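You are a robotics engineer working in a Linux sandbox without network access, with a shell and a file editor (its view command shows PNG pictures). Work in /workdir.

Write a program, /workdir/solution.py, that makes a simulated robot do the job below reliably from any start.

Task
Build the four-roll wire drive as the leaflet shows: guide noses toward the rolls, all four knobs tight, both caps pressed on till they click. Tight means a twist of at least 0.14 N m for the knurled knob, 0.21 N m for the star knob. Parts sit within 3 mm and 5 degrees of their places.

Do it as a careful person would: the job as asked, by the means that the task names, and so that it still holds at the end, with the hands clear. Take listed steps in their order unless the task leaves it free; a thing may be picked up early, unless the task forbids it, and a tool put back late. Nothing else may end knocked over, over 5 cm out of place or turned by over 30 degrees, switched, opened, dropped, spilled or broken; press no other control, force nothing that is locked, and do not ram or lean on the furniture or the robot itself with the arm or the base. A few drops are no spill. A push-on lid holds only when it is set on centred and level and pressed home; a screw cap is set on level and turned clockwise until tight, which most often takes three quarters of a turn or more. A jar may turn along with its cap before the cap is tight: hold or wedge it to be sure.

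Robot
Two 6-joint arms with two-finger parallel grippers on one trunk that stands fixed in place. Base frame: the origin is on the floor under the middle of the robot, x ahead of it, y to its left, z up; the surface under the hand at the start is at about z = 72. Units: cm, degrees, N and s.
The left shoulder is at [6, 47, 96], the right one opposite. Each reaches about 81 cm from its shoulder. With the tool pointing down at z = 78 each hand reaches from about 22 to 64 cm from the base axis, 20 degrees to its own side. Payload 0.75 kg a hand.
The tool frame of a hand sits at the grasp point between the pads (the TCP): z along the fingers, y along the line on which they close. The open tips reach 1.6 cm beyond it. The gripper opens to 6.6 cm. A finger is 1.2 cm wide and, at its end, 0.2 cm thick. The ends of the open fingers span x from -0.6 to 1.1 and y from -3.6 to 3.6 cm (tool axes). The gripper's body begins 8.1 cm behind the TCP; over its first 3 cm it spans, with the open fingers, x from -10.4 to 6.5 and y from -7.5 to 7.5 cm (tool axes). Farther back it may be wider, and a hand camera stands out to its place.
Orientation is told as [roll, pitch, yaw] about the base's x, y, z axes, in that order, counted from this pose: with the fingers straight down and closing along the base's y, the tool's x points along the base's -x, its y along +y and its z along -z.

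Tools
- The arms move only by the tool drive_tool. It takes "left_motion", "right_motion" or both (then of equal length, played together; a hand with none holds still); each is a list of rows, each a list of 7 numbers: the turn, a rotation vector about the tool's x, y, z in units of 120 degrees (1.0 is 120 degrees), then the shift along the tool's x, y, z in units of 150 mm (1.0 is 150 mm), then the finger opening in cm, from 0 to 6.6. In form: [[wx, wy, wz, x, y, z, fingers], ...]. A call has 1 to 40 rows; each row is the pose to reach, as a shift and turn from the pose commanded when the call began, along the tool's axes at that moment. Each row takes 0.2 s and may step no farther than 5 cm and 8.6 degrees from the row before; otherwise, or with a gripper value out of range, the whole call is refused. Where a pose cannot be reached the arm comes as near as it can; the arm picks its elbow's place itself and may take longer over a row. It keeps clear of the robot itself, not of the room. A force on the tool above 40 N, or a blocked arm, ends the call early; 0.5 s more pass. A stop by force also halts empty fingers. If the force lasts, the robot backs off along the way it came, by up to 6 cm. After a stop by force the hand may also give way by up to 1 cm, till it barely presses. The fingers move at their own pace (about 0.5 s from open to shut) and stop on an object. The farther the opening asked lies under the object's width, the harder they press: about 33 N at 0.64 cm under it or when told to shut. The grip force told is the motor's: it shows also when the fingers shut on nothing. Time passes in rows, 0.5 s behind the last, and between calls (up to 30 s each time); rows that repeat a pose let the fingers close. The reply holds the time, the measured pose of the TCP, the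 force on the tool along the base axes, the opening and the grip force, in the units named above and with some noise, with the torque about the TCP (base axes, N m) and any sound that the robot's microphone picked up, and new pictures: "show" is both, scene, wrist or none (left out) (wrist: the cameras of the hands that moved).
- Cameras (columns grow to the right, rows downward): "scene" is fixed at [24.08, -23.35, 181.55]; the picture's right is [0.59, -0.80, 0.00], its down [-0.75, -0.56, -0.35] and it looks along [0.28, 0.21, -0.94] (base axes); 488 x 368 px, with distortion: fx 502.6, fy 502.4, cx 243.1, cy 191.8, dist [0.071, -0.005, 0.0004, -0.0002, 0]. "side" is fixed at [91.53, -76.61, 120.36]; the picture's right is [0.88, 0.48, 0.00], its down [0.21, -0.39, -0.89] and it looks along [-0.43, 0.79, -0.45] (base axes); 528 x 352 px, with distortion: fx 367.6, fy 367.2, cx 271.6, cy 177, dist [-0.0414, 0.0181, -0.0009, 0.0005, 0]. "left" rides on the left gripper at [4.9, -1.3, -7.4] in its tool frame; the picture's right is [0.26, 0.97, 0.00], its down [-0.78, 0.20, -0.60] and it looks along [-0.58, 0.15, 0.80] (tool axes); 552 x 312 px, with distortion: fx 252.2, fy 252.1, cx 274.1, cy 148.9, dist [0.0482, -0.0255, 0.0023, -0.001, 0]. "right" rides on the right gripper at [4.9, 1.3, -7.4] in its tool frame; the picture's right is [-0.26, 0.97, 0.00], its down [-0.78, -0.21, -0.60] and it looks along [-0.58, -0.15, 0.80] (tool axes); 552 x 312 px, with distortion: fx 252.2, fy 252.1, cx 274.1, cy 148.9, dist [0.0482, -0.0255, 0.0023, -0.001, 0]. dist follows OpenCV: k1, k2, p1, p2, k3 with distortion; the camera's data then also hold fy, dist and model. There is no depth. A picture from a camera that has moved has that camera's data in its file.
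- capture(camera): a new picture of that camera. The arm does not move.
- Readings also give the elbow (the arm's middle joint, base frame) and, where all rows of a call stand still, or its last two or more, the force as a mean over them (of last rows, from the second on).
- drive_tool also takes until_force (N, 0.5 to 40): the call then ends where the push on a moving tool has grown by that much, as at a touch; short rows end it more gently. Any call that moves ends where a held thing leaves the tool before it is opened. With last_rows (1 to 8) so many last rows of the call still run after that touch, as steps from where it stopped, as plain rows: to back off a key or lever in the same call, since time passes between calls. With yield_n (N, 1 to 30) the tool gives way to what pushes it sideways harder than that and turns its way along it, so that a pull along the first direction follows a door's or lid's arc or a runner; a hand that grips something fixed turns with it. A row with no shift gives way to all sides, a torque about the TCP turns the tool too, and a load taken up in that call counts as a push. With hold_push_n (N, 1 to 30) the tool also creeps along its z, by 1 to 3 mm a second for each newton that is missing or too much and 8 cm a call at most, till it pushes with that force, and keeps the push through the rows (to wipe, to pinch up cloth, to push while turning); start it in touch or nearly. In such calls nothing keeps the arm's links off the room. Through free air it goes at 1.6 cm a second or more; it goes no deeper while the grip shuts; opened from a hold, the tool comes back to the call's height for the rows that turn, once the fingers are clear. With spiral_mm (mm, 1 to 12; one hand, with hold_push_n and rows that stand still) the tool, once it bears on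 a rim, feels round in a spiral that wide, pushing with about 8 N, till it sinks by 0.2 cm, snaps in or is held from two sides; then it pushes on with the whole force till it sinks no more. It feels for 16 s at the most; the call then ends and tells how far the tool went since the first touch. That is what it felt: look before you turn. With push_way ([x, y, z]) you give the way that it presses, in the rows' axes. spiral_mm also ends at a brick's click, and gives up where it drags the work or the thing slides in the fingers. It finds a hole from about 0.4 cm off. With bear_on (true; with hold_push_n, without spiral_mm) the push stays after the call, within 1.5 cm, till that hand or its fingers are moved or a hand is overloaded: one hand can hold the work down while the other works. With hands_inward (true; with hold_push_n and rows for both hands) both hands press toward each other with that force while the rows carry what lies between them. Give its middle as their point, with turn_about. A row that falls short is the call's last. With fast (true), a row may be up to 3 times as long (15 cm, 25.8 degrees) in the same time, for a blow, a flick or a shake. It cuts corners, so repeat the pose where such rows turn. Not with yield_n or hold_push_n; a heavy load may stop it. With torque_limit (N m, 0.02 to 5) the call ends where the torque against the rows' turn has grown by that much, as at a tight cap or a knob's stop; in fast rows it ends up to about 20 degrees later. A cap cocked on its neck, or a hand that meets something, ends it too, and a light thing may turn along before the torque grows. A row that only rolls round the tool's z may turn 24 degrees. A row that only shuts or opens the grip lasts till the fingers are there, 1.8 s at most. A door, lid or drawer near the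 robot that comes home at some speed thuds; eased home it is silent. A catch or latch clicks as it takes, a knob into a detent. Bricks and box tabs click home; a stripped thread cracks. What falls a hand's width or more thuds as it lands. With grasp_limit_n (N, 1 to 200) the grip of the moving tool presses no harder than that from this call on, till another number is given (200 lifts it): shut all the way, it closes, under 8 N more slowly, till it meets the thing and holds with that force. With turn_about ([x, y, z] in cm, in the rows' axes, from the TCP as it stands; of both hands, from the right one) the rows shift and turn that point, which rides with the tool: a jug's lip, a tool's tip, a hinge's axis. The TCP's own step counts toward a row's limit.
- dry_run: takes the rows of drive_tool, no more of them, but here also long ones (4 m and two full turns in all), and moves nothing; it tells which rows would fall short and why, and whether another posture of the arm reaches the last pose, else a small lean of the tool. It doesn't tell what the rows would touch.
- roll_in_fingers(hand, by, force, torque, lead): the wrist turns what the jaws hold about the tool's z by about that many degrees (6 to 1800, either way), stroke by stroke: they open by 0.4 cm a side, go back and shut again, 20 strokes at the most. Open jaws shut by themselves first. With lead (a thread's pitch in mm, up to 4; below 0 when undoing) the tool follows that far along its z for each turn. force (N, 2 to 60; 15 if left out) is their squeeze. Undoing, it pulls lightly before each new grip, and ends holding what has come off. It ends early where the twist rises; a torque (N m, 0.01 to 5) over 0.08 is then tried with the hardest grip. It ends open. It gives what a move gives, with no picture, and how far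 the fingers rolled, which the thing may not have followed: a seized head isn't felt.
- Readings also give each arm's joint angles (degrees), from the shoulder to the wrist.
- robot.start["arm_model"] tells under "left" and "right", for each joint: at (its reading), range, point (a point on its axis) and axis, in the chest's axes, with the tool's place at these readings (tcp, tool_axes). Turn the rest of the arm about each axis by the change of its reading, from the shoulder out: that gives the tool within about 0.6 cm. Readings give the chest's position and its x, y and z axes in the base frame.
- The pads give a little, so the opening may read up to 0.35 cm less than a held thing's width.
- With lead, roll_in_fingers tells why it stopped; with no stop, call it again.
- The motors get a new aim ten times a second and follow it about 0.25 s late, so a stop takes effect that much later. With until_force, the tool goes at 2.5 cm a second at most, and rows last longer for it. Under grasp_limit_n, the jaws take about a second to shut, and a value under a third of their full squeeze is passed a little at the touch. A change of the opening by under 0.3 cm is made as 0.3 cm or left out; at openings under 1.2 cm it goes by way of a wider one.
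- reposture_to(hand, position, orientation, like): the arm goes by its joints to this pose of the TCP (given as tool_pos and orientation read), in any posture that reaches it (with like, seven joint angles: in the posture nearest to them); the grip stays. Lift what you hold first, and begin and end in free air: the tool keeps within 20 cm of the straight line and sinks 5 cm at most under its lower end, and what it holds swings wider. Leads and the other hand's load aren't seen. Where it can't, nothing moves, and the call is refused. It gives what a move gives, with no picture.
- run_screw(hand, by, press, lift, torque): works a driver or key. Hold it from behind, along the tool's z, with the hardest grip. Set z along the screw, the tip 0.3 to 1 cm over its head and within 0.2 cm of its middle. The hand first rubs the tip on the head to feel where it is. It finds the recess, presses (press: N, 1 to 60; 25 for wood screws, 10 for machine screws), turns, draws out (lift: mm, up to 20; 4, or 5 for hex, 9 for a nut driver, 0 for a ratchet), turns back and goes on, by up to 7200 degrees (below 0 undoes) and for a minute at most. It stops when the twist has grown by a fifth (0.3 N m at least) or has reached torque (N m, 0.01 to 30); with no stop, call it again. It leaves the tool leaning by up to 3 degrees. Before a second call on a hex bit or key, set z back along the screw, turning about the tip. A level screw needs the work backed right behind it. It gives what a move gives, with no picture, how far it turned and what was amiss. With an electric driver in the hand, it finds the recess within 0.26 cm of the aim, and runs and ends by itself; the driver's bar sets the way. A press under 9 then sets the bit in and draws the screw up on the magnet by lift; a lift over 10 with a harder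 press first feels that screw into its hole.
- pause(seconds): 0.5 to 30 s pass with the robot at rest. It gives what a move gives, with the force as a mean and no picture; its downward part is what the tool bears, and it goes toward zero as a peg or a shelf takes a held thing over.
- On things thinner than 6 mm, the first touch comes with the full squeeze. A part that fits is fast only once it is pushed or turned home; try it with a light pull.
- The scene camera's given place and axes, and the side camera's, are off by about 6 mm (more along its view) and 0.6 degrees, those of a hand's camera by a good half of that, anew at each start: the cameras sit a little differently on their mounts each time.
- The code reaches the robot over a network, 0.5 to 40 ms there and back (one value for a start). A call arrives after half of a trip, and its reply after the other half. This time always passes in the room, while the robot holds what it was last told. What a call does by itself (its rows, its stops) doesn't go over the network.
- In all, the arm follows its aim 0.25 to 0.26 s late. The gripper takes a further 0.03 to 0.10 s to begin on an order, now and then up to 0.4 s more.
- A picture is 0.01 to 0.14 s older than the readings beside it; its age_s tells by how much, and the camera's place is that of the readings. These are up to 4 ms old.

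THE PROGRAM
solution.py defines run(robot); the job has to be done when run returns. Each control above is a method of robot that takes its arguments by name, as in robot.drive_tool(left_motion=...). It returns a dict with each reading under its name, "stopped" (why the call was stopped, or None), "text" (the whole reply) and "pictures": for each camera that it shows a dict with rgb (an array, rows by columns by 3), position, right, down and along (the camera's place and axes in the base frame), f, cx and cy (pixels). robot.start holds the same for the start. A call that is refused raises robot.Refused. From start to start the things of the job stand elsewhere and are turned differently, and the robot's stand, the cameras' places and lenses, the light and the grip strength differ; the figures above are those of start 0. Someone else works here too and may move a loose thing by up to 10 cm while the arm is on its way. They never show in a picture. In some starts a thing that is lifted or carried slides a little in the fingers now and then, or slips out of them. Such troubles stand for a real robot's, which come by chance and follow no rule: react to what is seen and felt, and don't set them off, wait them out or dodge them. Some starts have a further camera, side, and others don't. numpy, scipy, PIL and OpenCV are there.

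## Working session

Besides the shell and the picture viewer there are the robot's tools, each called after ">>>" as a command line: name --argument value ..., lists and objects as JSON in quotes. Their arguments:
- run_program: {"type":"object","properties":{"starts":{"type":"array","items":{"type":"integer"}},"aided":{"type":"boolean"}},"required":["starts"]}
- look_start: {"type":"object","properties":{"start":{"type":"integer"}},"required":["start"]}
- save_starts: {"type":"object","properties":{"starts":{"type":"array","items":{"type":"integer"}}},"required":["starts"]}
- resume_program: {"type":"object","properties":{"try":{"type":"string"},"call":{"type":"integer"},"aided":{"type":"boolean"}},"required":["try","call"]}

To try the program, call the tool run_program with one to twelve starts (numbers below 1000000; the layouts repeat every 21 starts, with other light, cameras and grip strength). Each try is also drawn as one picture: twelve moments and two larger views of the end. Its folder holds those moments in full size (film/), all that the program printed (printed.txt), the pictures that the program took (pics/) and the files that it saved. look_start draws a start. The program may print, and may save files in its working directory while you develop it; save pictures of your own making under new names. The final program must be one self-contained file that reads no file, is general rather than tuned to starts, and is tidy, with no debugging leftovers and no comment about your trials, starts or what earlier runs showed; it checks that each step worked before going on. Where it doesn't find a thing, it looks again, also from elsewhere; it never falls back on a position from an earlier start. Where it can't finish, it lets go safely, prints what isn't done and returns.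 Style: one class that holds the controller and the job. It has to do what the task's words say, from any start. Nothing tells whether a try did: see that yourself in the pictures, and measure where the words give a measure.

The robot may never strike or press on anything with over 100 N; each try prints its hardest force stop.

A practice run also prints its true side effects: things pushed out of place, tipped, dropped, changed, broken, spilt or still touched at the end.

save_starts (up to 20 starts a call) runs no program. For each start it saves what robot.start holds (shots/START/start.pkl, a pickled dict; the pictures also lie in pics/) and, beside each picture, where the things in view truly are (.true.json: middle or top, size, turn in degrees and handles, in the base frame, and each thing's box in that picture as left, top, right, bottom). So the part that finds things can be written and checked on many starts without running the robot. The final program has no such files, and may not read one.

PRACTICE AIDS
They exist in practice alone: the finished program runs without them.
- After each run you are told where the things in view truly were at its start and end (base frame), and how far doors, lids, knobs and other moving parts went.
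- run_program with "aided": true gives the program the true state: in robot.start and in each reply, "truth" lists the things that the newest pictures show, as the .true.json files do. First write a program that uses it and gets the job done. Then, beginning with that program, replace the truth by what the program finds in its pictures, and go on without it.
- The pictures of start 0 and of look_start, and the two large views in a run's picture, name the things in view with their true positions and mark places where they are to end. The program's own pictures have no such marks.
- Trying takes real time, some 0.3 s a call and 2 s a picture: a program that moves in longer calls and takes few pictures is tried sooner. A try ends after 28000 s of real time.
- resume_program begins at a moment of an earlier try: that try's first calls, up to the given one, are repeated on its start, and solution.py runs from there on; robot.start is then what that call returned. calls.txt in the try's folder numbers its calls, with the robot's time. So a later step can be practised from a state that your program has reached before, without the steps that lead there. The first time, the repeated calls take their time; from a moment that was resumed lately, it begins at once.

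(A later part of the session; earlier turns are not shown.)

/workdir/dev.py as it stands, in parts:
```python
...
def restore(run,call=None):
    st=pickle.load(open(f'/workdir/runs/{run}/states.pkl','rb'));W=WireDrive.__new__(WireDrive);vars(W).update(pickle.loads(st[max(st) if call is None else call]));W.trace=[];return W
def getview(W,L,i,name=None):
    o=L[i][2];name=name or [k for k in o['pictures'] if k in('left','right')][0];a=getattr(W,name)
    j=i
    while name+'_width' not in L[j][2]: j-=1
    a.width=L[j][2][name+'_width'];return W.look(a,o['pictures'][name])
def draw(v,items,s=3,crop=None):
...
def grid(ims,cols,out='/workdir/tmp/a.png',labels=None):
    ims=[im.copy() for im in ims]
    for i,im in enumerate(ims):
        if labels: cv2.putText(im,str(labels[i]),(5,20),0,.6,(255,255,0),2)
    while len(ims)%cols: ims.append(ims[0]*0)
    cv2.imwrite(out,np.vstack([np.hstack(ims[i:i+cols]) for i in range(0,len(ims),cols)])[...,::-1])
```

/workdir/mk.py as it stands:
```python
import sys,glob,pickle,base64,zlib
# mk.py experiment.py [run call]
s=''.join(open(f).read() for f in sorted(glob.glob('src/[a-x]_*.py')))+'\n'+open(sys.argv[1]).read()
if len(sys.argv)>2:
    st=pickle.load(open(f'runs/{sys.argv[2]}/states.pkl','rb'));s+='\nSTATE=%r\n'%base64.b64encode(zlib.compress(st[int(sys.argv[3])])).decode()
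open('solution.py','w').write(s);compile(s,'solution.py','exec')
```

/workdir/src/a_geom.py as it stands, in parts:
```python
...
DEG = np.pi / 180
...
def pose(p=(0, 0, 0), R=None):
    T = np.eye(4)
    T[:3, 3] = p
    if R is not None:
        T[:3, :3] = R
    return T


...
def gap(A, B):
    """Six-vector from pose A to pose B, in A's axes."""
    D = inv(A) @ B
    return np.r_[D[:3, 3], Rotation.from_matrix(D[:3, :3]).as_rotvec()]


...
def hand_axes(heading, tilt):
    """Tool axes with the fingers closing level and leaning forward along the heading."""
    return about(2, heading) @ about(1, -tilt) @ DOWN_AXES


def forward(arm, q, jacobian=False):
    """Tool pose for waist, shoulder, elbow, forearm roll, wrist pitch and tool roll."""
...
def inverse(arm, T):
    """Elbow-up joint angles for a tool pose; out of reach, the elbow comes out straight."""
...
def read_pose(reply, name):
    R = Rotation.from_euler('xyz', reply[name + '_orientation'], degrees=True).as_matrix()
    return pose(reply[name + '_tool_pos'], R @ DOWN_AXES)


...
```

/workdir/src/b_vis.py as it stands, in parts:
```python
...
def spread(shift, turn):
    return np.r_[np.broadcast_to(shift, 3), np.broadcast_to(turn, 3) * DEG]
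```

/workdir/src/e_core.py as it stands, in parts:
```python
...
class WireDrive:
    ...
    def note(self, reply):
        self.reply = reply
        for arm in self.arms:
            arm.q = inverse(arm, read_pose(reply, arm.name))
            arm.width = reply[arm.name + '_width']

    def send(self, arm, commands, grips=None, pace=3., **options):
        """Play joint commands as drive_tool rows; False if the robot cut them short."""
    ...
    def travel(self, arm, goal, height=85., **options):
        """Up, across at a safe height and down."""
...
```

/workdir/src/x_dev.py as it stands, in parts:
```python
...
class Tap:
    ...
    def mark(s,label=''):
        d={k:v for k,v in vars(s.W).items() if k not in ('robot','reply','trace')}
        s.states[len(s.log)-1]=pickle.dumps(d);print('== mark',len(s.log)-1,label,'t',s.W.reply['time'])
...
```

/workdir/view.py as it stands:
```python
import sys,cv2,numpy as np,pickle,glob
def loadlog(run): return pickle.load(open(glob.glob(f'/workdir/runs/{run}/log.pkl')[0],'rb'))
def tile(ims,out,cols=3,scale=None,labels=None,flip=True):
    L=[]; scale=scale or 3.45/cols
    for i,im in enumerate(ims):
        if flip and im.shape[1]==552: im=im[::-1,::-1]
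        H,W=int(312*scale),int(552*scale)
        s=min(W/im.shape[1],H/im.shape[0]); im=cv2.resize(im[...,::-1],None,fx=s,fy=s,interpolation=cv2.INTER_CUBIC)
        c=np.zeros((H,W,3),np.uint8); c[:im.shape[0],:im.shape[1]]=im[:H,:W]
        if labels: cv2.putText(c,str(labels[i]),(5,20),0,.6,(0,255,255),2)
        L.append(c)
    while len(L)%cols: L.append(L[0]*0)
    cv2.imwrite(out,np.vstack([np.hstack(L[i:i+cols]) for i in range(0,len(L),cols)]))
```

```bash
cd /workdir; cat > t9.py <<'E'
from dev import *
L=loadlog('008_start1');W=restore('008_start1');a=W.right
pq=pc=0
for i in range(1,len(L)-1):
    o=L[i][2];T=read_pose(o,'right');q=inverse(a,T);c=L[i+1][3]['cmd'][1]
    if i==1: q0=q;c0=c;T0=T;C0=forward(a,c)
    print(i,L[i][3]['note'],'dq',(q-pq)/DEG,'lag',(q-c)/DEG,'cart',(gap(forward(a,c),T)/spread(.1,1)));pq,pc=q,c
E
python t9.py | cut -c1-170 | awk 'NR<=100 || NR%2==0'
```

```text
1  dq [ 42.62 -34.65  54.37  -2.52  50.20   1.45] lag [0.02 0.13 1.12 0.53 0.56 0.63] cart [10.44  1.99  5.47 -0.42  1.81  0.91]
2 (4, 1) dq [-0.01  0.08 -0.13  0.04 -0.16 -0.12] lag [0.01 0.21 1.00 0.57 0.30 0.51] cart [ 9.13  2.03  5.76 -0.45  1.51  0.82]
3 (4, 1) dq [ 0.01  0.01 -0.03 -0.00  0.01  0.01] lag [0.02 0.22 0.97 0.57 0.21 0.52] cart [ 8.70  2.11  5.80 -0.45  1.41  0.82]
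4 (4, 1) dq [ 0.02 -0.03 -0.09  0.05  0.61 -0.13] lag [0.04 0.19 0.88 0.62 0.72 0.39] cart [ 9.70  2.41  5.16 -0.49  1.81  0.71]
5 (4, 1) dq [ 0.02  0.11 -0.19 -0.00  0.18  0.01] lag [0.05 0.30 0.69 0.62 0.80 0.40] cart [ 9.28  2.57  5.40 -0.50  1.80  0.71]
6 (4, 1) dq [ 0.00  0.02 -0.06  0.00  0.04 -0.00] lag [0.06 0.33 0.63 0.62 0.75 0.40] cart [ 8.76  2.57  5.38 -0.50  1.70  0.70]
7 (4, 1) dq [ 0.01  0.01 -0.03 -0.00  0.01  0.01] lag [0.06 0.34 0.60 0.62 0.66 0.40] cart [ 8.33  2.65  5.41 -0.50  1.60  0.70]
8 (4, 1) dq [ 0.01  0.01 -0.03 -0.00  0.01  0.01] lag [0.07 0.36 0.57 0.62 0.57 0.41] cart [ 7.91  2.73  5.45 -0.50  1.51  0.70]
9 (4, 1) dq [0.00 0.00 0.00 0.00 0.00 0.00] lag [0.07 0.36 0.57 0.62 0.47 0.41] cart [ 7.55  2.74  5.46 -0.51  1.41  0.70]
10 (4, 1) dq [-0.03 -0.03 -0.01  0.24  0.52 -0.38] lag [0.04 0.33 0.56 0.86 0.90 0.03] cart [ 8.83  3.05  5.15 -0.68  1.80  0.50]
11 (4, 1) dq [ 0.01  0.01 -0.03 -0.00  0.01  0.01] lag [0.05 0.34 0.54 0.85 0.81 0.04] cart [ 8.40  3.12  5.19 -0.68  1.70  0.50]
12 (4, 1) dq [0.00 0.00 0.00 0.00 0.00 0.00] lag [0.05 0.34 0.54 0.85 0.71 0.04] cart [ 8.05  3.13  5.20 -0.68  1.60  0.50]
13 (4, 1) dq [0.00 0.00 0.00 0.00 0.00 0.00] lag [0.05 0.34 0.54 0.85 0.61 0.04] cart [ 7.69  3.13  5.22 -0.69  1.50  0.50]
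14 (4, -1) dq [ 0.01  0.01 -0.03 -0.00  0.01  0.01] lag [0.06 0.36 0.51 0.85 0.72 0.05] cart [ 7.98  3.20  5.23 -0.68  1.60  0.50]
15 (4, -1) dq [ 0.00  0.02 -0.06  0.00  0.04 -0.00] lag [0.06 0.38 0.44 0.85 0.86 0.04] cart [ 8.17  3.20  5.17 -0.68  1.70  0.50]
16 (4, -1) dq [-0.01  0.02 -0.19  0.01  0.18 -0.02] lag [0.05 0.40 0.25 0.86 1.14 0.03] cart [ 7.91  3.10  4.54 -0.68  1.80  0.50]
17 (4, -1) dq [ 0.00  0.05 -0.12  0.00  0.07 -0.00] lag [0.05 0.45 0.13 0.86 1.31 0.03] cart [ 7.97  3.10  4.53 -0.68  1.90  0.50]
18 (4, -1) dq [ 0.00 -0.03  0.08 -0.00 -0.15  0.01] lag [0.05 0.42 0.21 0.86 1.26 0.03] cart [ 8.19  3.10  4.57 -0.68  1.90  0.50]
19 (4, -1) dq [ 0.03  0.02 -0.03  0.02 -0.69 -0.06] lag [ 0.08  0.44  0.18  0.88  0.67 -0.03] cart [ 6.03  3.43  4.66 -0.71  1.29  0.44]
20 (4, -1) dq [ 0.01 -0.01  0.04 -0.00 -0.03  0.01] lag [ 0.09  0.43  0.21  0.87  0.74 -0.02] cart [ 6.49  3.50  4.71 -0.70  1.39  0.44]
21 (4, -1) dq [ 0.01  0.06 -0.13  0.00  0.26 -0.00] lag [ 0.09  0.49  0.09  0.88  1.11 -0.02] cart [ 7.25  3.56  4.76 -0.70  1.69  0.43]
22 (4, -1) dq [0.00 0.00 0.00 0.00 0.00 0.00] lag [ 0.09  0.49  0.09  0.88  1.21 -0.02] cart [ 7.60  3.56  4.74 -0.70  1.79  0.43]
23 (4, -1) dq [ 0.00  0.01 -0.02 -0.00 -0.19  0.01] lag [ 0.09  0.51  0.07  0.87  1.11 -0.01] cart [ 7.23  3.57  4.80 -0.70  1.69  0.44]
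24 (4, -1) dq [ 0.00 -0.02  0.09 -0.01 -0.47  0.03] lag [0.10 0.49 0.16 0.86 0.74 0.02] cart [ 6.46  3.60  5.02 -0.69  1.39  0.46]
25 (4, -1) dq [-0.00 -0.05  0.13 -0.00 -0.08  0.00] lag [0.10 0.44 0.29 0.86 0.76 0.02] cart [ 7.16  3.59  5.09 -0.69  1.49  0.46]
26 (5, 1) dq [ 0.01  0.02 -0.05 -0.00  0.12  0.00] lag [ 0.10  0.47  0.24  0.86  0.88 -0.13] cart [ 7.40  3.64  5.10 -0.69  1.59  0.30]
27 (5, 1) dq [ 0.00  0.01  0.01 -0.00 -0.01  0.00] lag [ 0.10  0.48  0.25  0.86  0.87 -0.28] cart [ 7.45  3.63  5.20 -0.69  1.60  0.15]
28 (5, 1) dq [ 0.01  0.01 -0.03 -0.00  0.01  0.01] lag [ 0.11  0.49  0.22  0.85  0.88 -0.42] cart [ 7.39  3.68  5.22 -0.69  1.60  0.00]
29 (5, 1) dq [ 0.03  0.01  0.01 -0.24  0.01  0.64] lag [0.14 0.50 0.22 0.62 0.89 0.08] cart [ 7.50  3.31  5.30 -0.51  1.61  0.32]
30 (5, 1) dq [-0.02  0.03 -0.03  0.01  0.00 -0.03] lag [ 0.12  0.52  0.20  0.63  0.89 -0.10] cart [ 7.47  3.08  5.43 -0.50  1.62  0.17]
31 (5, 1) dq [ 0.01  0.01 -0.03 -0.00  0.01  0.01] lag [ 0.12  0.54  0.17  0.63  0.90 -0.24] cart [ 7.41  3.14  5.46 -0.50  1.62  0.02]
32 (5, 1) dq [ 0.00  0.01  0.01 -0.00 -0.01  0.00] lag [ 0.12  0.54  0.17  0.62  0.89 -0.39] cart [ 7.46  3.12  5.55 -0.50  1.62 -0.13]
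33 (5, 1) dq [ 0.01 -0.00  0.00 -0.19  0.02  0.51] lag [ 0.14  0.54  0.18  0.44  0.90 -0.03] cart [ 7.52  2.75  5.54 -0.35  1.63  0.09]
34 (5, 1) dq [ 0.01  0.02 -0.02 -0.00  0.00  0.01] lag [ 0.15  0.57  0.15  0.44  0.91 -0.18] cart [ 7.50  2.81  5.66 -0.35  1.63 -0.06]
35 (5, 1) dq [ 0.00  0.01  0.01 -0.00 -0.01  0.00] lag [ 0.15  0.57  0.16  0.44  0.89 -0.32] cart [ 7.55  2.79  5.75 -0.35  1.63 -0.21]
36 (5, 1) dq [ 0.02 -0.01  0.01  0.25  0.00  0.14] lag [ 0.16  0.57  0.17  0.68  0.89 -0.33] cart [ 7.59  3.62  5.70 -0.54  1.64 -0.07]
37 (5, 1) dq [-0.04  0.01  0.01  0.15 -0.02 -0.13] lag [ 0.13  0.57  0.17  0.83  0.88 -0.61] cart [ 7.64  3.60  5.80 -0.64  1.64 -0.22]
38 (5, -1) dq [ 0.00  0.01  0.01 -0.00 -0.01  0.00] lag [ 0.13  0.58  0.18  0.83  0.86 -0.46] cart [ 7.67  3.62  5.89 -0.64  1.64 -0.07]
39 (5, -1) dq [ 0.01  0.07 -0.15 -0.04  0.19  0.13] lag [ 0.14  0.65  0.03  0.78  1.05 -0.18] cart [ 7.66  3.64  5.89 -0.60  1.74  0.17]
40 (5, -1) dq [ 0.01 -0.02  0.03 -0.00 -0.01  0.01] lag [ 0.15  0.63  0.06  0.78  1.03 -0.02] cart [ 7.72  3.73  5.86 -0.61  1.74  0.32]
41 (5, -1) dq [ 0.02  0.02 -0.06 -0.01  0.04  0.02] lag [0.16 0.65 0.00 0.77 1.08 0.14] cart [ 7.54  3.90  5.81 -0.61  1.74  0.47]
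42 (5, -1) dq [0.00 0.00 0.00 0.00 0.00 0.00] lag [0.16 0.65 0.00 0.77 1.08 0.29] cart [ 7.53  3.92  5.81 -0.61  1.74  0.62]
43 (5, -1) dq [-0.00 -0.02  0.15 -0.31 -0.23  0.01] lag [0.16 0.63 0.16 0.47 0.85 0.45] cart [ 7.64  3.10  6.23 -0.38  1.64  0.58]
44 (5, -1) dq [-0.00  0.04 -0.10  0.10  0.15 -0.26] lag [0.15 0.67 0.05 0.57 1.00 0.35] cart [ 7.71  3.33  6.19 -0.46  1.73  0.54]
45 (5, -1) dq [ 0.02  0.01  0.01 -0.01 -0.01  0.02] lag [0.17 0.68 0.06 0.56 0.99 0.52] cart [ 7.74  3.50  6.28 -0.46  1.73  0.69]
46 (5, -1) dq [ 0.00  0.01  0.01 -0.00 -0.01  0.00] lag [0.17 0.68 0.07 0.56 0.97 0.67] cart [ 7.77  3.52  6.37 -0.46  1.73  0.84]
47 (5, -1) dq [-0.03 -0.08  0.05  0.46  0.00 -0.97] lag [ 0.14  0.60  0.12  1.01  0.97 -0.16] cart [ 7.66  4.44  5.83 -0.82  1.70  0.34]
48 (5, -1) dq [-0.01 -0.02  0.03  0.05 -0.02 -0.13] lag [ 0.13  0.58  0.15  1.06  0.95 -0.14] cart [ 7.72  4.52  5.80 -0.86  1.70  0.39]
49 (5, -1) dq [-0.00  0.04 -0.08  0.00  0.14 -0.01] lag [0.13 0.62 0.07 1.06 1.09 0.01] cart [ 7.87  4.54  5.84 -0.86  1.80  0.54]
50 (3, 1) dq [-0.01  0.02 -0.03  0.00  0.01 -0.01] lag [ 0.13  0.64  0.04  0.92  1.11 -0.00] cart [ 7.81  4.05  5.88 -0.74  1.79  0.45]
51 (3, 1) dq [ 0.01  0.01 -0.03 -0.00  0.01  0.01] lag [0.13 0.66 0.01 0.76 1.12 0.01] cart [ 7.74  3.70  5.91 -0.63  1.79  0.35]
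52 (3, 1) dq [0.00 0.00 0.00 0.00 0.00 0.00] lag [0.13 0.66 0.01 0.61 1.12 0.01] cart [ 7.74  3.28  5.91 -0.51  1.79  0.26]
53 (3, 1) dq [ 0.01  0.01 -0.03 -0.00  0.01  0.01] lag [ 0.14  0.67 -0.02  0.46  1.13  0.02] cart [ 7.68  2.93  5.94 -0.40  1.79  0.16]
54 (3, 1) dq [ 0.04  0.01  0.03  0.36 -0.04  0.09] lag [0.18 0.68 0.01 0.68 1.10 0.11] cart [ 7.83  3.93  6.16 -0.57  1.80  0.35]
55 (3, 1) dq [ 0.00  0.01  0.01 -0.00 -0.01  0.00] lag [0.18 0.69 0.02 0.52 1.08 0.11] cart [ 7.87  3.51  6.26 -0.46  1.80  0.26]
56 (3, 1) dq [0.00 0.00 0.00 0.00 0.00 0.00] lag [0.18 0.69 0.02 0.37 1.08 0.11] cart [ 7.87  3.08  6.27 -0.34  1.79  0.16]
57 (3, 1) dq [ 0.01 -0.01  0.04 -0.00 -0.03  0.01] lag [0.19 0.68 0.06 0.22 1.06 0.12] cart [ 7.97  2.73  6.34 -0.22  1.79  0.06]
58 (3, 1) dq [-0.01  0.00  0.00  0.52  0.09 -0.06] lag [0.18 0.69 0.06 0.59 1.15 0.05] cart [ 8.35  3.56  6.37 -0.50  1.90  0.26]
59 (3, 1) dq [ 0.02 -0.00  0.00 -0.01 -0.00  0.02] lag [0.19 0.69 0.06 0.44 1.15 0.07] cart [ 8.35  3.28  6.38 -0.39  1.89  0.16]
60 (3, 1) dq [-0.01  0.02 -0.03  0.00  0.01 -0.01] lag [0.18 0.70 0.03 0.29 1.16 0.06] cart [ 8.28  2.79  6.41 -0.27  1.89  0.06]
61 (3, 1) dq [ 0.00 -0.02  0.32  0.59 -0.80  0.01] lag [0.18 0.68 0.35 0.72 0.36 0.07] cart [ 7.59  3.98  7.53 -0.61  1.40  0.36]
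62 (3, -1) dq [ 0.00  0.01  0.01 -0.00 -0.01  0.00] lag [0.18 0.69 0.35 0.87 0.35 0.07] cart [ 7.63  4.41  7.61 -0.72  1.40  0.45]
63 (3, -1) dq [-0.03  0.04  0.21 -0.24  0.05 -0.16] lag [ 0.15  0.73  0.56  0.79  0.39 -0.08] cart [ 9.51  3.89  8.81 -0.65  1.70  0.26]
64 (3, -1) dq [ 0.01 -0.05  0.20 -0.22 -0.15  0.07] lag [ 0.17  0.68  0.76  0.71  0.25 -0.02] cart [10.08  3.89  9.12 -0.60  1.70  0.26]
65 (3, -1) dq [ 0.01 -0.01  0.04 -0.00 -0.03  0.01] lag [ 0.17  0.68  0.80  0.86  0.22 -0.01] cart [10.18  4.40  9.18 -0.72  1.70  0.36]
66 (3, -1) dq [ 0.02 -0.02  0.00 -0.65  0.31  0.15] lag [0.20 0.66 0.80 0.36 0.53 0.14] cart [11.19  3.31  9.02 -0.34  1.99  0.15]
67 (3, -1) dq [0.00 0.00 0.00 0.00 0.00 0.00] lag [0.20 0.66 0.80 0.51 0.53 0.14] cart [11.19  3.74  9.01 -0.46  2.00  0.25]
68 (3, -1) dq [-0.00  0.03 -0.08  0.00  0.15 -0.01] lag [0.20 0.69 0.72 0.66 0.69 0.14] cart [11.32  4.17  8.95 -0.57  2.10  0.34]
69 (3, -1) dq [ 0.01  0.01 -0.03 -0.00  0.03  0.01] lag [0.20 0.70 0.68 0.81 0.71 0.15] cart [11.22  4.68  8.87 -0.69  2.10  0.44]
70 (3, -1) dq [ 0.01  0.03 -0.04 -0.52  0.00  0.05] lag [0.21 0.73 0.65 0.44 0.71 0.20] cart [11.16  3.78  9.05 -0.41  2.09  0.24]
71 (3, -1) dq [ 0.01 -0.07  0.15 -0.01 -0.08  0.01] lag [0.21 0.66 0.80 0.58 0.63 0.21] cart [11.52  4.28  9.00 -0.53  2.09  0.34]
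72 (3, -1) dq [ 0.00  0.02 -0.06  0.00  0.04 -0.00] lag [0.22 0.69 0.74 0.73 0.67 0.21] cart [11.35  4.71  8.95 -0.64  2.09  0.43]
73 (3, -1) dq [-0.02  0.01 -0.06 -0.16  0.14 -0.11] lag [0.20 0.70 0.68 0.72 0.82 0.10] cart [11.50  4.50  8.81 -0.63  2.19  0.33]
74 (0, 1) dq [ 0.00 -0.01 -0.01  0.00  0.01 -0.00] lag [0.13 0.69 0.67 0.72 0.83 0.10] cart [11.48  3.76  8.74 -0.61  2.19  0.40]
75 (0, 1) dq [ 0.00 -0.03  0.08 -0.00 -0.15  0.01] lag [0.06 0.66 0.75 0.72 0.68 0.11] cart [11.37  3.03  8.82 -0.58  2.09  0.47]
76 (0, 1) dq [ 0.00  0.01 -0.03 -0.09  0.02 -0.04] lag [-0.01  0.67  0.72  0.63  0.70  0.07] cart [11.29  2.08  8.79 -0.49  2.09  0.44]
77 (0, 1) dq [ 0.07 -0.01 -0.00 -0.16  0.01  0.16] lag [-0.01  0.66  0.72  0.47  0.72  0.24] cart [11.28  1.62  8.71 -0.37  2.10  0.50]
78 (0, 1) dq [ 0.02  0.03 -0.05  0.04  0.02 -0.10] lag [-0.07  0.68  0.67  0.51  0.74  0.14] cart [11.17  1.17  8.78 -0.38  2.10  0.47]
79 (0, 1) dq [ 0.04 -0.01  0.00 -0.07 -0.19  0.18] lag [-0.10  0.67  0.67  0.45  0.55  0.31] cart [10.50  0.65  8.75 -0.32  1.90  0.64]
80 (0, 1) dq [-0.02 -0.00  0.00  0.14 -0.00 -0.11] lag [-0.19  0.67  0.68  0.59  0.54  0.20] cart [10.52  0.06  8.77 -0.39  1.91  0.71]
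81 (0, 1) dq [ 0.10  0.02 -0.07  0.04  0.04 -0.12] lag [-0.16  0.70  0.61  0.63  0.58  0.08] cart [10.32  0.52  8.72 -0.44  1.90  0.59]
82 (0, 1) dq [0.00 0.00 0.00 0.00 0.00 0.00] lag [-0.23  0.70  0.61  0.63  0.58  0.08] cart [10.35 -0.21  8.74 -0.41  1.90  0.65]
83 (0, 1) dq [ 0.16 -0.02  0.06 -0.03 -0.04  0.08] lag [-0.14  0.67  0.67  0.60  0.54  0.16] cart [10.49  0.68  8.75 -0.42  1.90  0.62]
84 (0, 1) dq [ 0.09 -0.00 -0.02  0.01  0.02 -0.02] lag [-0.12  0.67  0.65  0.61  0.56  0.14] cart [10.42  0.85  8.66 -0.43  1.90  0.60]
85 (0, 1) dq [ 0.06  0.00 -0.03 -0.03 -0.27  0.08] lag [-0.14  0.68  0.62  0.58  0.30  0.22] cart [ 9.27  0.61  8.60 -0.41  1.60  0.67]
86 (0, 1) dq [ 0.08 -0.00  0.02  0.01 -0.02 -0.03] lag [-0.13  0.68  0.64  0.59  0.28  0.20] cart [ 9.34  0.73  8.67 -0.42  1.60  0.65]
87 (0, 1) dq [ 0.01  0.02 -0.04 -0.00  0.22  0.01] lag [-0.18  0.69  0.60  0.59  0.50  0.20] cart [ 9.96  0.13  8.67 -0.39  1.81  0.70]
88 (0, -1) dq [0.00 0.00 0.00 0.00 0.00 0.00] lag [-0.11  0.69  0.60  0.59  0.50  0.20] cart [ 9.94  0.87  8.64 -0.42  1.80  0.64]
89 (0, -1) dq [ 0.02  0.05 -0.05 -0.01  0.00  0.02] lag [-0.03  0.74  0.56  0.58  0.50  0.22] cart [ 9.86  1.76  8.84 -0.44  1.80  0.57]
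90 (0, -1) dq [ 0.01  0.02 -0.04 -0.00  0.22  0.01] lag [0.06 0.75 0.52 0.58 0.72 0.23] cart [10.44  2.63  8.78 -0.47  2.00  0.50]
91 (0, -1) dq [ 0.01 -0.02  0.04  0.04 -0.02 -0.11] lag [0.14 0.73 0.56 0.62 0.70 0.12] cart [10.48  3.58  8.72 -0.53  1.99  0.34]
92 (0, -1) dq [ 0.01 -0.02  0.07 -0.01 -0.25  0.02] lag [0.21 0.71 0.63 0.61 0.45 0.14] cart [ 9.96  4.39  8.78 -0.56  1.79  0.28]
93 (0, -1) dq [-0.01 -0.05  0.03  0.00 -0.09 -0.00] lag [0.28 0.66 0.66 0.61 0.37 0.14] cart [ 9.60  5.05  8.46 -0.58  1.68  0.22]
94 (0, -1) dq [-0.01 -0.01  0.03  0.00 -0.01 -0.01] lag [0.34 0.65 0.69 0.61 0.35 0.13] cart [ 9.64  5.71  8.41 -0.61  1.68  0.16]
95 (0, -1) dq [0.00 0.00 0.00 0.00 0.00 0.00] lag [0.41 0.65 0.69 0.61 0.35 0.13] cart [ 9.63  6.45  8.38 -0.63  1.68  0.09]
96 (0, -1) dq [ 0.01  0.01 -0.03 -0.00  0.01  0.01] lag [0.49 0.66 0.66 0.61 0.37 0.14] cart [ 9.55  7.26  8.38 -0.66  1.68  0.03]
97 (0, -1) dq [-0.03 -0.00  0.00  0.06 -0.01 -0.16] lag [ 0.53  0.66  0.66  0.67  0.36 -0.02] cart [ 9.53  7.86  8.35 -0.72  1.67 -0.13]
98 (0, -1) dq [-0.02  0.05 -0.06  0.01  0.21 -0.04] lag [ 0.58  0.71  0.60  0.68  0.57 -0.06] cart [10.12  8.39  8.52 -0.74  1.87 -0.21]
99 (0, -1) dq [-0.07  0.02 -0.07 -0.01  0.15  0.03] lag [ 0.58  0.73  0.54  0.67  0.72 -0.03] cart [10.29  8.34  8.46 -0.73  1.97 -0.18]
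100 (0, -1) dq [-0.08 -0.06  0.10 -0.01 -0.03  0.03] lag [ 0.57  0.67  0.63  0.66  0.68 -0.00] cart [10.48  8.21  8.28 -0.72  1.97 -0.15]
102 (2, 1) dq [-0.01 -0.09  0.13 -0.00 -0.35  0.01] lag [ 0.48  0.66  0.46  0.81  0.51 -0.14] cart [ 8.65  7.71  7.61 -0.81  1.62 -0.11]
104 (2, 1) dq [-0.01 -0.04  0.57 -0.01 -0.13  0.00] lag [ 0.48  0.69  1.02  0.79  0.03 -0.13] cart [10.97  7.74  9.98 -0.80  1.72 -0.12]
106 (2, 1) dq [-0.02  0.03 -0.02  0.02  0.29 -0.04] lag [ 0.46  0.74  0.64  0.77  0.45 -0.05] cart [10.13  7.35  9.01 -0.76  1.82 -0.03]
108 (2, 1) dq [ 0.00 -0.02  0.02  0.05  0.19 -0.13] lag [ 0.45  0.74  0.33  0.81  0.65 -0.19] cart [ 8.69  7.32  7.82 -0.79  1.72 -0.12]
110 (2, 1) dq [ 0.01  0.02  0.09 -0.00  0.19  0.01] lag [ 0.46  0.74  0.18  0.81  0.72 -0.18] cart [ 7.77  7.30  7.18 -0.78  1.62 -0.12]
112 (2, 1) dq [ 0.00  0.02 -0.01 -0.00 -0.21  0.01] lag [ 0.45  0.71 -0.08  0.82  0.91 -0.20] cart [ 6.43  7.12  5.85 -0.77  1.52 -0.12]
114 (2, 1) dq [-0.03 -0.05  0.08  0.01  0.26 -0.04] lag [ 0.42  0.67  0.16  0.82  0.70 -0.22] cart [ 7.18  6.86  6.53 -0.77  1.52 -0.12]
116 (2, -1) dq [-0.01 -0.05  0.09 -0.04  0.06  0.11] lag [ 0.40  0.67  0.21  0.78  0.86 -0.12] cart [ 8.05  6.64  6.66 -0.74  1.72 -0.04]
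118 (2, -1) dq [-0.01 -0.00 -0.01  0.00 -0.08 -0.00] lag [ 0.39  0.67  0.48  0.79  0.98 -0.15] cart [10.41  6.58  7.71 -0.74  2.12 -0.05]
120 (2, -1) dq [-0.03  0.02 -0.03  0.09 -0.59  0.03] lag [ 0.37  0.72  0.51  0.88  0.60 -0.12] cart [ 9.61  6.70  8.34 -0.81  1.83  0.06]
122 (2, -1) dq [-0.01  0.00 -0.01  0.01  0.21 -0.02] lag [ 0.35  0.73  0.76  0.90  0.84 -0.15] cart [12.28  6.63  9.37 -0.82  2.33  0.04]
124 (2, -1) dq [-0.01 -0.00 -0.01  0.00 -0.08 -0.00] lag [ 0.36  0.70  1.10  0.89  0.44 -0.12] cart [13.06  6.80 10.37 -0.82  2.23  0.05]
126 (2, -1) dq [ 0.01  0.07 -0.45  0.01  0.37 -0.00] lag [ 0.37  0.77  0.93  0.89  0.93 -0.13] cart [14.04  6.92 10.32 -0.83  2.63  0.03]
128 (2, -1) dq [ 0.03 -0.04 -0.05 -0.75 -0.30  0.71] lag [0.35 0.75 0.68 0.35 0.71 0.30] cart [11.43  5.14  9.32 -0.40  2.13  0.14]
130 (1, 1) dq [ 0.00 -0.00 -0.00 -0.01 -0.29  0.02] lag [0.37 0.57 0.86 0.34 0.51 0.33] cart [10.94  5.25  8.37 -0.40  1.93  0.15]
132 (1, 1) dq [-0.04  0.04 -0.10  0.15  0.26 -0.15] lag [0.34 0.35 0.72 0.48 0.58 0.21] cart [ 8.87  5.19  5.79 -0.49  1.63  0.16]
134 (1, 1) dq [ 0.01  0.14 -0.05  0.00  0.31 -0.01] lag [0.34 0.15 0.75 0.48 0.74 0.21] cart [ 8.54  5.15  4.14 -0.49  1.63  0.16]
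136 (1, 1) dq [-0.01 -0.00  0.09 -0.01 -0.29  0.01] lag [0.31 0.04 0.79 0.48 0.50 0.19] cart [ 7.40  4.82  3.36 -0.48  1.33  0.17]
138 (1, 1) dq [ 0.02  0.06  0.04 -0.01 -0.10  0.02] lag [0.33 0.12 0.81 0.47 0.51 0.21] cart [ 7.98  5.03  4.14 -0.48  1.43  0.17]
140 (1, 1) dq [-0.01  0.34 -0.21  0.01  0.37 -0.03] lag [0.32 0.25 0.67 0.48 0.82 0.18] cart [ 8.84  4.88  4.74 -0.47  1.73  0.15]
142 (1, 1) dq [ 0.01 -0.03  0.07 -0.01 -0.24  0.02] lag [ 0.33 -0.06  0.70  0.47  0.50  0.21] cart [ 6.15  4.83  2.06 -0.47  1.13  0.18]
144 (1, 1) dq [-0.01  0.05  0.16 -0.01 -0.31  0.01] lag [ 0.33 -0.16  0.88  0.45  0.11  0.23] cart [ 5.51  4.80  1.92 -0.46  0.83  0.19]
146 (1, -1) dq [-0.00 -0.02  0.06 -0.00 -0.04  0.00] lag [0.31 0.37 0.69 0.47 0.68 0.18] cart [ 9.19  4.81  5.92 -0.46  1.73  0.15]
148 (1, -1) dq [-0.01  0.01 -0.01  0.00 -0.10 -0.00] lag [0.31 0.68 0.67 0.47 0.48 0.19] cart [10.20  4.97  8.67 -0.47  1.83  0.15]
150 (1, -1) dq [ 0.00 -0.03  0.01 -0.00 -0.09  0.01] lag [0.31 0.99 0.62 0.47 0.63 0.19] cart [12.12  5.18 11.20 -0.48  2.23  0.13]
152 (1, -1) dq [-0.01 -0.05  0.08  0.00 -0.03 -0.01] lag [0.33 1.24 0.69 0.46 0.51 0.21] cart [13.69  5.46 13.74 -0.48  2.43  0.12]
154 (1, -1) dq [-0.00 -0.08  0.08  0.00  0.09 -0.01] lag [0.34 1.51 0.64 0.47 0.89 0.20] cart [16.27  5.63 15.90 -0.49  3.03  0.10]
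156 (1, -1) dq [ 0.03 -0.02 -0.02 -0.05  0.04  0.15] lag [0.36 1.78 0.60 0.41 0.76 0.36] cart [17.15  5.91 18.16 -0.46  3.13  0.19]
158 (1, -1) dq [-0.04 -0.17 -0.07  0.15  0.03 -0.14] lag [0.33 1.86 0.59 0.56 0.89 0.23] cart [18.03  5.96 18.83 -0.56  3.33  0.19]
160 (1, -1) dq [ 0.03 -0.05 -0.16 -0.01  0.00  0.03] lag [0.34 2.04 0.42 0.56 0.88 0.24] cart [17.87  6.12 19.79 -0.57  3.33  0.19]
```

```bash
cd /workdir; cat > exp.py <<'E'
def experiment(R,W):
    a=W.right
    T=pose((52,-8,85),hand_axes(40*DEG,20*DEG));W.travel(a,T)
    c=a.command.copy()
    for i in range(14): W.stage='zero';W.send(a,[c])
    for i in range(8): W.stage='pause';W.note(R.pause(seconds=.5))
    for i in range(10): W.stage='zero5';W.send(a,[c]*5)
    for i in range(14): c=c.copy();c[0]+=.05*DEG*(-1)**i;W.stage='waist';W.send(a,[c])
    for i in range(12):
        W.stage='back';d=np.array([0,-2,-1,0,3,0])*DEG;W.send(a,[c+d*t for t in (1,1,1,.8,.6,.4,.25,.12,.05,0,0)])
    for i in range(12):
        W.stage='dither';d=np.array([0,0,0,1,1,1.])*DEG;W.send(a,[c+d*t for t in (1,1,-.8,-.8,.6,.6,-.45,-.45,.3,.3,-.15,-.15,0)])
    R.mark('end')
E
python mk.py exp.py 007_start1 17
```

```text
(no output)
```

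>>> resume_program --try "007_start1" --call 17 --aided true

```text
start 1: the program ran to its end; ended at 195 s after 71 calls; force stops 0; side effects: none; picture: runs/009_start1/film.png
truly, at the start (base frame, cm): motor pinion middle [41.4, 8.5, 72.5], turned -122.0 degrees; inlet wire guide middle [47.3, 25.6, 73.3], turned -117.0 degrees; middle wire guide middle [60.6, 30.2, 73.3], turned -117.0 degrees; outlet wire guide middle [66.7, 23.1, 73.3], turned -84.0 degrees; drive gear middle [49.9, 10.0, 72.5], turned -122.0 degrees; drive roll middle [43.2, 18.1, 72.6], turned -63.0 degrees; pressure arm middle [47.0, -19.7, 73.5], turned -68.0 degrees; pressure roll middle [35.5, -19.2, 72.6], turned -80.0 degrees; drive gear middle [62.7, 13.2, 72.5], turned -70.0 degrees; drive roll middle [54.3, 19.3, 72.6], turned -70.0 degrees; pressure arm middle [64.7, -21.9, 73.5], turned -74.0 degrees; pressure roll middle [44.2, -29.6, 72.6], turned -91.0 degrees; knurled knob middle [62.6, 21.3, 72.7], turned -111.0 degrees; star knob middle [55.2, -23.8, 73.0], turned -91.0 degrees; axle cap middle [58.3, -38.9, 72.7], turned -80.0 degrees; knurled knob middle [46.9, 32.0, 72.7], turned -106.0 degrees
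truly, at the end (base frame, cm): motor pinion middle [41.4, 8.5, 72.5], turned -122.0 degrees; inlet wire guide middle [47.3, 25.6, 73.3], turned -117.0 degrees; middle wire guide middle [60.6, 30.2, 73.3], turned -117.0 degrees; outlet wire guide middle [66.7, 23.1, 73.3], turned -84.0 degrees; drive gear middle [49.9, 10.0, 72.5], turned -122.0 degrees; drive roll middle [43.2, 18.1, 72.6], turned -63.0 degrees; pressure arm middle [47.0, -19.7, 73.5], turned -68.0 degrees; pressure roll middle [35.5, -19.2, 72.6], turned -80.0 degrees; drive gear middle [62.7, 13.2, 72.5], turned -70.0 degrees; drive roll middle [54.3, 19.3, 72.6], turned -70.0 degrees; pressure arm middle [64.7, -21.9, 73.5], turned -74.0 degrees; pressure roll middle [44.2, -29.6, 72.6], turned -91.0 degrees; knurled knob middle [62.6, 21.3, 72.7], turned -111.0 degrees; star knob middle [55.2, -23.8, 73.0], turned -91.0 degrees; axle cap middle [58.3, -38.9, 72.7], turned -80.0 degrees; knurled knob middle [46.9, 32.0, 72.7], turned -106.0 degrees
== mark 71 end t 194.8
```

```bash
cd /workdir; sed -i 's/008_start1/009_start1/g' t9.py; python t9.py | cut -c1-170
```

```text
1  dq [ 42.62 -34.65  54.37  -2.52  50.20   1.45] lag [0.02 0.13 1.12 0.53 0.56 0.63] cart [10.44  1.99  5.47 -0.42  1.81  0.91]
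2 zero dq [ 0.01 -0.00 -0.01 -0.01 -0.08  0.02] lag [0.03 0.12 1.11 0.52 0.47 0.65] cart [10.04  2.07  5.41 -0.41  1.71  0.91]
3 zero dq [ 0.01  0.10 -0.14  0.04 -0.06 -0.11] lag [0.03 0.22 0.97 0.56 0.41 0.54] cart [ 9.42  2.24  5.76 -0.45  1.61  0.82]
4 zero dq [ 0.01  0.01 -0.03 -0.00  0.01  0.01] lag [0.04 0.23 0.94 0.56 0.42 0.55] cart [ 9.36  2.32  5.78 -0.45  1.61  0.82]
5 zero dq [0.00 0.00 0.00 0.00 0.00 0.00] lag [0.04 0.23 0.94 0.56 0.42 0.55] cart [ 9.36  2.32  5.78 -0.45  1.61  0.82]
6 zero dq [ 0.01  0.01 -0.03 -0.00  0.01  0.01] lag [0.05 0.25 0.92 0.56 0.44 0.55] cart [ 9.30  2.39  5.80 -0.45  1.61  0.82]
7 zero dq [ 0.01  0.01 -0.03 -0.00  0.01  0.01] lag [0.06 0.26 0.89 0.55 0.45 0.56] cart [ 9.23  2.46  5.82 -0.45  1.61  0.82]
8 zero dq [ 0.01  0.01 -0.03 -0.00  0.01  0.01] lag [0.07 0.28 0.86 0.55 0.46 0.57] cart [ 9.17  2.54  5.85 -0.45  1.61  0.82]
9 zero dq [ 0.01  0.02 -0.02 -0.00  0.00  0.01] lag [0.07 0.30 0.84 0.55 0.46 0.58] cart [ 9.14  2.61  5.96 -0.45  1.61  0.82]
10 zero dq [ 0.02 -0.02 -0.01 -0.01  0.03  0.02] lag [0.09 0.28 0.83 0.54 0.49 0.60] cart [ 9.07  2.75  5.77 -0.45  1.61  0.82]
11 zero dq [-0.01 -0.00  0.00  0.05 -0.01 -0.14] lag [0.08 0.28 0.83 0.59 0.48 0.46] cart [ 9.07  2.75  5.77 -0.49  1.61  0.73]
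12 zero dq [ 0.01  0.01 -0.03 -0.00  0.01  0.01] lag [0.08 0.30 0.81 0.59 0.50 0.47] cart [ 9.00  2.82  5.79 -0.49  1.61  0.73]
13 zero dq [ 0.01  0.01 -0.03 -0.00  0.01  0.01] lag [0.09 0.31 0.78 0.59 0.51 0.48] cart [ 8.94  2.89  5.81 -0.49  1.61  0.73]
14 zero dq [ 0.01  0.02 -0.02 -0.00  0.00  0.01] lag [0.10 0.33 0.76 0.58 0.51 0.49] cart [ 8.91  2.97  5.93 -0.49  1.61  0.73]
15 zero dq [0.00 0.00 0.00 0.00 0.00 0.00] lag [0.10 0.33 0.76 0.58 0.51 0.49] cart [ 8.91  2.97  5.93 -0.49  1.61  0.73]
16 pause dq [ 0.01 -0.05  0.11 -0.01 -0.17  0.02] lag [0.11 0.29 0.87 0.57 0.34 0.51] cart [ 8.85  3.04  5.95 -0.48  1.51  0.73]
17 pause dq [ 0.05  0.02 -0.02 -0.15  0.00  0.14] lag [0.15 0.31 0.85 0.42 0.35 0.65] cart [ 8.82  3.12  6.06 -0.38  1.51  0.73]
18 pause dq [ 0.01 -0.02  0.07 -0.01 -0.05  0.02] lag [0.17 0.30 0.92 0.41 0.29 0.67] cart [ 9.03  3.27  6.19 -0.38  1.51  0.73]
19 pause dq [ 0.00  0.01  0.01 -0.00 -0.01  0.00] lag [0.17 0.30 0.92 0.41 0.28 0.67] cart [ 9.07  3.27  6.28 -0.38  1.51  0.73]
20 pause dq [-0.01  0.01 -0.02  0.05  0.01 -0.13] lag [0.16 0.31 0.90 0.46 0.29 0.54] cart [ 9.00  3.34  6.30 -0.42  1.50  0.64]
21 pause dq [ 0.01  0.02 -0.02 -0.00  0.00  0.01] lag [0.17 0.34 0.88 0.46 0.29 0.55] cart [ 8.97  3.42  6.42 -0.42  1.50  0.64]
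22 pause dq [ 0.02 -0.00  0.00 -0.01 -0.00  0.02] lag [0.18 0.34 0.88 0.45 0.29 0.57] cart [ 8.98  3.56  6.41 -0.42  1.50  0.64]
23 pause dq [ 0.00  0.01  0.01 -0.00 -0.01  0.00] lag [0.18 0.34 0.89 0.45 0.27 0.57] cart [ 9.01  3.57  6.50 -0.42  1.50  0.64]
24 zero5 dq [ 0.01  0.01 -0.03 -0.00  0.01  0.01] lag [0.19 0.36 0.86 0.45 0.29 0.58] cart [ 8.95  3.64  6.53 -0.42  1.50  0.64]
25 zero5 dq [ 0.01  0.02 -0.02 -0.00  0.00  0.01] lag [0.20 0.38 0.84 0.44 0.29 0.59] cart [ 8.92  3.72  6.64 -0.42  1.50  0.64]
26 zero5 dq [ 0.00  0.04 -0.05  0.00  0.01 -0.00] lag [0.20 0.42 0.78 0.44 0.30 0.59] cart [ 8.83  3.73  6.79 -0.42  1.50  0.64]
27 zero5 dq [-0.01  0.01  0.01  0.05 -0.02 -0.14] lag [0.19 0.43 0.79 0.49 0.28 0.45] cart [ 8.87  3.73  6.88 -0.46  1.50  0.55]
28 zero5 dq [ 0.02 -0.00  0.00 -0.01 -0.00  0.02] lag [0.20 0.42 0.80 0.49 0.28 0.47] cart [ 8.87  3.87  6.87 -0.46  1.50  0.55]
29 zero5 dq [ 0.01  0.02 -0.02 -0.00  0.00  0.01] lag [0.21 0.45 0.77 0.48 0.28 0.48] cart [ 8.84  3.95  6.99 -0.46  1.50  0.55]
30 zero5 dq [ 0.00  0.01  0.01 -0.00 -0.01  0.00] lag [0.21 0.45 0.78 0.48 0.27 0.48] cart [ 8.88  3.96  7.08 -0.46  1.50  0.55]
31 zero5 dq [ 0.02  0.07 -0.13 -0.00  0.17  0.01] lag [0.23 0.52 0.65 0.48 0.43 0.49] cart [ 8.92  4.10  7.16 -0.46  1.60  0.54]
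32 zero5 dq [0.00 0.00 0.00 0.00 0.00 0.00] lag [0.23 0.52 0.65 0.48 0.43 0.49] cart [ 8.92  4.10  7.16 -0.46  1.60  0.54]
33 zero5 dq [ 0.01  0.02 -0.02 -0.00  0.00  0.01] lag [0.23 0.55 0.62 0.48 0.43 0.50] cart [ 8.89  4.18  7.28 -0.46  1.60  0.54]
34 waist dq [0.00 0.00 0.00 0.00 0.00 0.00] lag [0.18 0.55 0.62 0.48 0.43 0.50] cart [ 8.91  3.65  7.30 -0.44  1.60  0.59]
35 waist dq [ 0.01 -0.02  0.03 -0.00 -0.01  0.01] lag [0.24 0.53 0.65 0.47 0.42 0.51] cart [ 8.96  4.25  7.25 -0.46  1.60  0.54]
36 waist dq [-0.01 -0.00  0.00  0.05 -0.01 -0.14] lag [0.18 0.53 0.66 0.53 0.41 0.37] cart [ 8.97  3.72  7.27 -0.48  1.60  0.50]
37 waist dq [ 0.01 -0.00  0.02 -0.00  0.08  0.00] lag [0.24 0.53 0.67 0.52 0.50 0.37] cart [ 9.36  4.31  7.30 -0.49  1.69  0.45]
38 waist dq [ 0.00 -0.02 -0.01  0.00  0.03 -0.00] lag [0.19 0.51 0.66 0.53 0.52 0.37] cart [ 9.30  3.78  7.13 -0.48  1.70  0.49]
39 waist dq [ 0.01  0.01 -0.03 -0.00  0.03  0.01] lag [0.24 0.52 0.63 0.52 0.55 0.38] cart [ 9.19  4.37  7.04 -0.49  1.69  0.45]
40 waist dq [-0.01  0.01 -0.04  0.00  0.03 -0.01] lag [0.19 0.53 0.59 0.53 0.58 0.37] cart [ 9.10  3.77  7.00 -0.48  1.70  0.49]
41 waist dq [ 0.01  0.01 -0.03 -0.00  0.01  0.01] lag [0.24 0.54 0.57 0.52 0.59 0.38] cart [ 9.02  4.37  7.00 -0.49  1.69  0.45]
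42 waist dq [0.00 0.00 0.00 0.00 0.00 0.00] lag [0.19 0.54 0.57 0.52 0.59 0.38] cart [ 9.03  3.85  7.02 -0.48  1.70  0.49]
43 waist dq [0.00 0.00 0.00 0.00 0.00 0.00] lag [0.24 0.54 0.57 0.52 0.59 0.38] cart [ 9.02  4.37  7.00 -0.49  1.69  0.45]
44 waist dq [ 0.01  0.01 -0.03 -0.00  0.01  0.01] lag [0.20 0.56 0.54 0.52 0.60 0.39] cart [ 8.97  3.92  7.05 -0.48  1.70  0.49]
45 waist dq [-0.01  0.02 -0.03  0.00  0.01 -0.01] lag [0.24 0.57 0.51 0.53 0.62 0.38] cart [ 8.89  4.38  7.06 -0.49  1.69  0.45]
46 waist dq [0.00 0.00 0.00 0.00 0.00 0.00] lag [0.19 0.57 0.51 0.53 0.62 0.38] cart [ 8.90  3.85  7.08 -0.48  1.70  0.49]
47 waist dq [0.00 0.00 0.00 0.00 0.00 0.00] lag [0.24 0.57 0.51 0.53 0.62 0.38] cart [ 8.89  4.38  7.06 -0.49  1.69  0.45]
48 back dq [ 0.03 -0.40 -0.31 -0.09  0.11 -0.01] lag [0.27 0.17 0.20 0.44 0.72 0.36] cart [ 4.82  4.18  2.23 -0.43  1.09  0.38]
49 back dq [-0.00 -0.03 -0.03  0.05 -0.05 -0.13] lag [0.27 0.15 0.17 0.49 0.67 0.24] cart [ 4.30  4.24  1.89 -0.46  0.99  0.29]
50 back dq [ 0.01  0.04 -0.01 -0.00 -0.03  0.01] lag [0.28 0.18 0.16 0.48 0.65 0.25] cart [ 4.35  4.33  2.19 -0.46  0.99  0.29]
51 back dq [ 0.00 -0.14 -0.09  0.01  0.13 -0.01] lag [0.28 0.04 0.07 0.49 0.78 0.24] cart [ 3.38  4.26  0.54 -0.46  0.89  0.29]
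52 back dq [-0.01 -0.05  0.48 -0.01 -0.32  0.00] lag [ 0.27 -0.01  0.55  0.48  0.45  0.25] cart [ 5.24  4.23  1.95 -0.46  0.99  0.29]
53 back dq [ 0.03  0.08 -0.45 -0.00  0.27  0.02] lag [0.29 0.07 0.10 0.48 0.72 0.26] cart [ 3.53  4.42  0.90 -0.46  0.89  0.29]
54 back dq [-0.00 -0.01  0.08 -0.00 -0.07  0.00] lag [0.29 0.06 0.18 0.47 0.66 0.27] cart [ 3.77  4.42  1.12 -0.46  0.89  0.29]
55 back dq [-0.01  0.03  0.01  0.01  0.16 -0.02] lag [0.28 0.09 0.19 0.48 0.81 0.25] cart [ 4.59  4.36  1.45 -0.46  1.09  0.28]
56 back dq [ 0.00  0.09 -0.06  0.04 -0.13 -0.11] lag [0.29 0.18 0.13 0.52 0.68 0.14] cart [ 4.21  4.54  2.02 -0.50  0.98  0.19]
57 back dq [ 0.00 -0.01 -0.09  0.00  0.10 -0.00] lag [0.29 0.17 0.04 0.53 0.77 0.13] cart [ 3.90  4.52  1.61 -0.50  0.98  0.19]
58 back dq [ 0.01 -0.02  0.20 -0.01 -0.18  0.02] lag [0.29 0.16 0.24 0.52 0.60 0.15] cart [ 4.52  4.61  2.22 -0.50  0.98  0.19]
59 back dq [ 0.01 -0.06  0.10 -0.01 -0.14  0.02] lag [0.30 0.09 0.34 0.51 0.46 0.17] cart [ 4.38  4.68  2.05 -0.50  0.88  0.20]
60 dither dq [-0.03  0.27  0.18  0.32  0.54 -0.35] lag [ 0.27  0.37  0.52  0.83  0.99 -0.18] cart [ 9.10  5.40  5.19 -0.74  1.88  0.07]
61 dither dq [ 0.03  0.19 -0.26 -0.28 -0.21  0.49] lag [0.30 0.56 0.26 0.55 0.78 0.31] cart [ 7.62  4.98  5.92 -0.53  1.59  0.36]
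62 dither dq [-0.01  0.03 -0.04 -0.08  0.11 -0.06] lag [0.29 0.59 0.21 0.48 0.89 0.25] cart [ 7.88  4.62  6.04 -0.47  1.69  0.26]
63 dither dq [-0.00 -0.01  0.26  0.26  0.04 -0.17] lag [0.28 0.58 0.47 0.73 0.93 0.08] cart [ 9.80  5.35  6.96 -0.67  1.99  0.25]
64 dither dq [-0.02  0.00  0.04  0.01 -0.16 -0.30] lag [ 0.27  0.58  0.52  0.74  0.78 -0.21] cart [ 9.58  5.22  7.17 -0.67  1.87 -0.03]
65 dither dq [-0.02  0.02  0.31 -0.35 -0.13  0.11] lag [ 0.25  0.60  0.82  0.39  0.65 -0.10] cart [11.38  4.20  8.54 -0.41  2.07 -0.14]
66 dither dq [ 0.02 -0.05 -0.11  0.08  0.17  0.06] lag [ 0.27  0.55  0.71  0.48  0.81 -0.05] cart [10.88  4.59  7.64 -0.47  2.07 -0.04]
67 dither dq [-0.02  0.09 -0.24  0.09 -0.25  0.03] lag [ 0.25  0.65  0.47  0.57  0.57 -0.02] cart [ 8.88  4.62  7.59 -0.54  1.68  0.07]
68 dither dq [ 0.04  0.01 -0.02  0.16 -0.29 -0.15] lag [ 0.29  0.65  0.45  0.72  0.28 -0.17] cart [ 7.76  5.42  7.56 -0.67  1.37 -0.01]
69 dither dq [-0.03  0.06 -0.09  0.10  0.03 -0.00] lag [ 0.26  0.71  0.36  0.82  0.31 -0.17] cart [ 7.60  5.36  7.74 -0.74  1.38  0.09]
70 dither dq [ 0.01  0.05 -0.37 -0.16  0.72  0.18] lag [ 0.27  0.75 -0.01  0.66  1.04  0.02] cart [ 7.85  4.94  6.69 -0.60  1.78  0.16]
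```

```bash
cd /workdir; cat > t9.py <<'E'
from dev import *
L=loadlog('007_start1');W=restore('007_start1')
ims=[];lab=[]
for i in range(100,len(L)):
    t=L[i][3]['note']
    if L[i][2]['pictures'] and t:
        v=getview(W,L,i);c=np.array(t['centre'])
        d=np.linalg.norm(c-v.T[:3,3]);s=6*d/15/(2.2 if 'arm' in t['name'] else 1)
        ims.append(draw(v,[],s,(c,190)));lab.append(f"{i} {t['name'][:8]} {d:.0f}")
        u=tuple(int(x) for x in (190,190));cv2.drawMarker(ims[-1],u,(0,255,0),0,10)
print(len(ims))
grid(ims[:25],5,'tmp/a.png',lab);grid(ims[25:],5,'tmp/b.png',lab[25:])
E
python t9.py
```

```text
Traceback (most recent call last):
  File "/workdir/t9.py", line 9, in <module>
    ims.append(draw(v,[],s,(c,190)));lab.append(f"{i} {t['name'][:8]} {d:.0f}")
               ~~~~^^^^^^^^^^^^^^^^
  File "/workdir/dev.py", line 20, in draw
    c=(project(v,crop[0])*s).astype(int);r=crop[1];im=np.pad(im,((r,r),(r,r),(0,0)));c=np.clip(c,0,v.size*s);im=im[c[1]:c[1]+2*r,c[0]:c[0]+2*r]
                                                                                                                ~~^^^^^^^^^^^^^^^^^^^^^^^^^^^^^
TypeError: slice indices must be integers or None or have an __index__ method
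```

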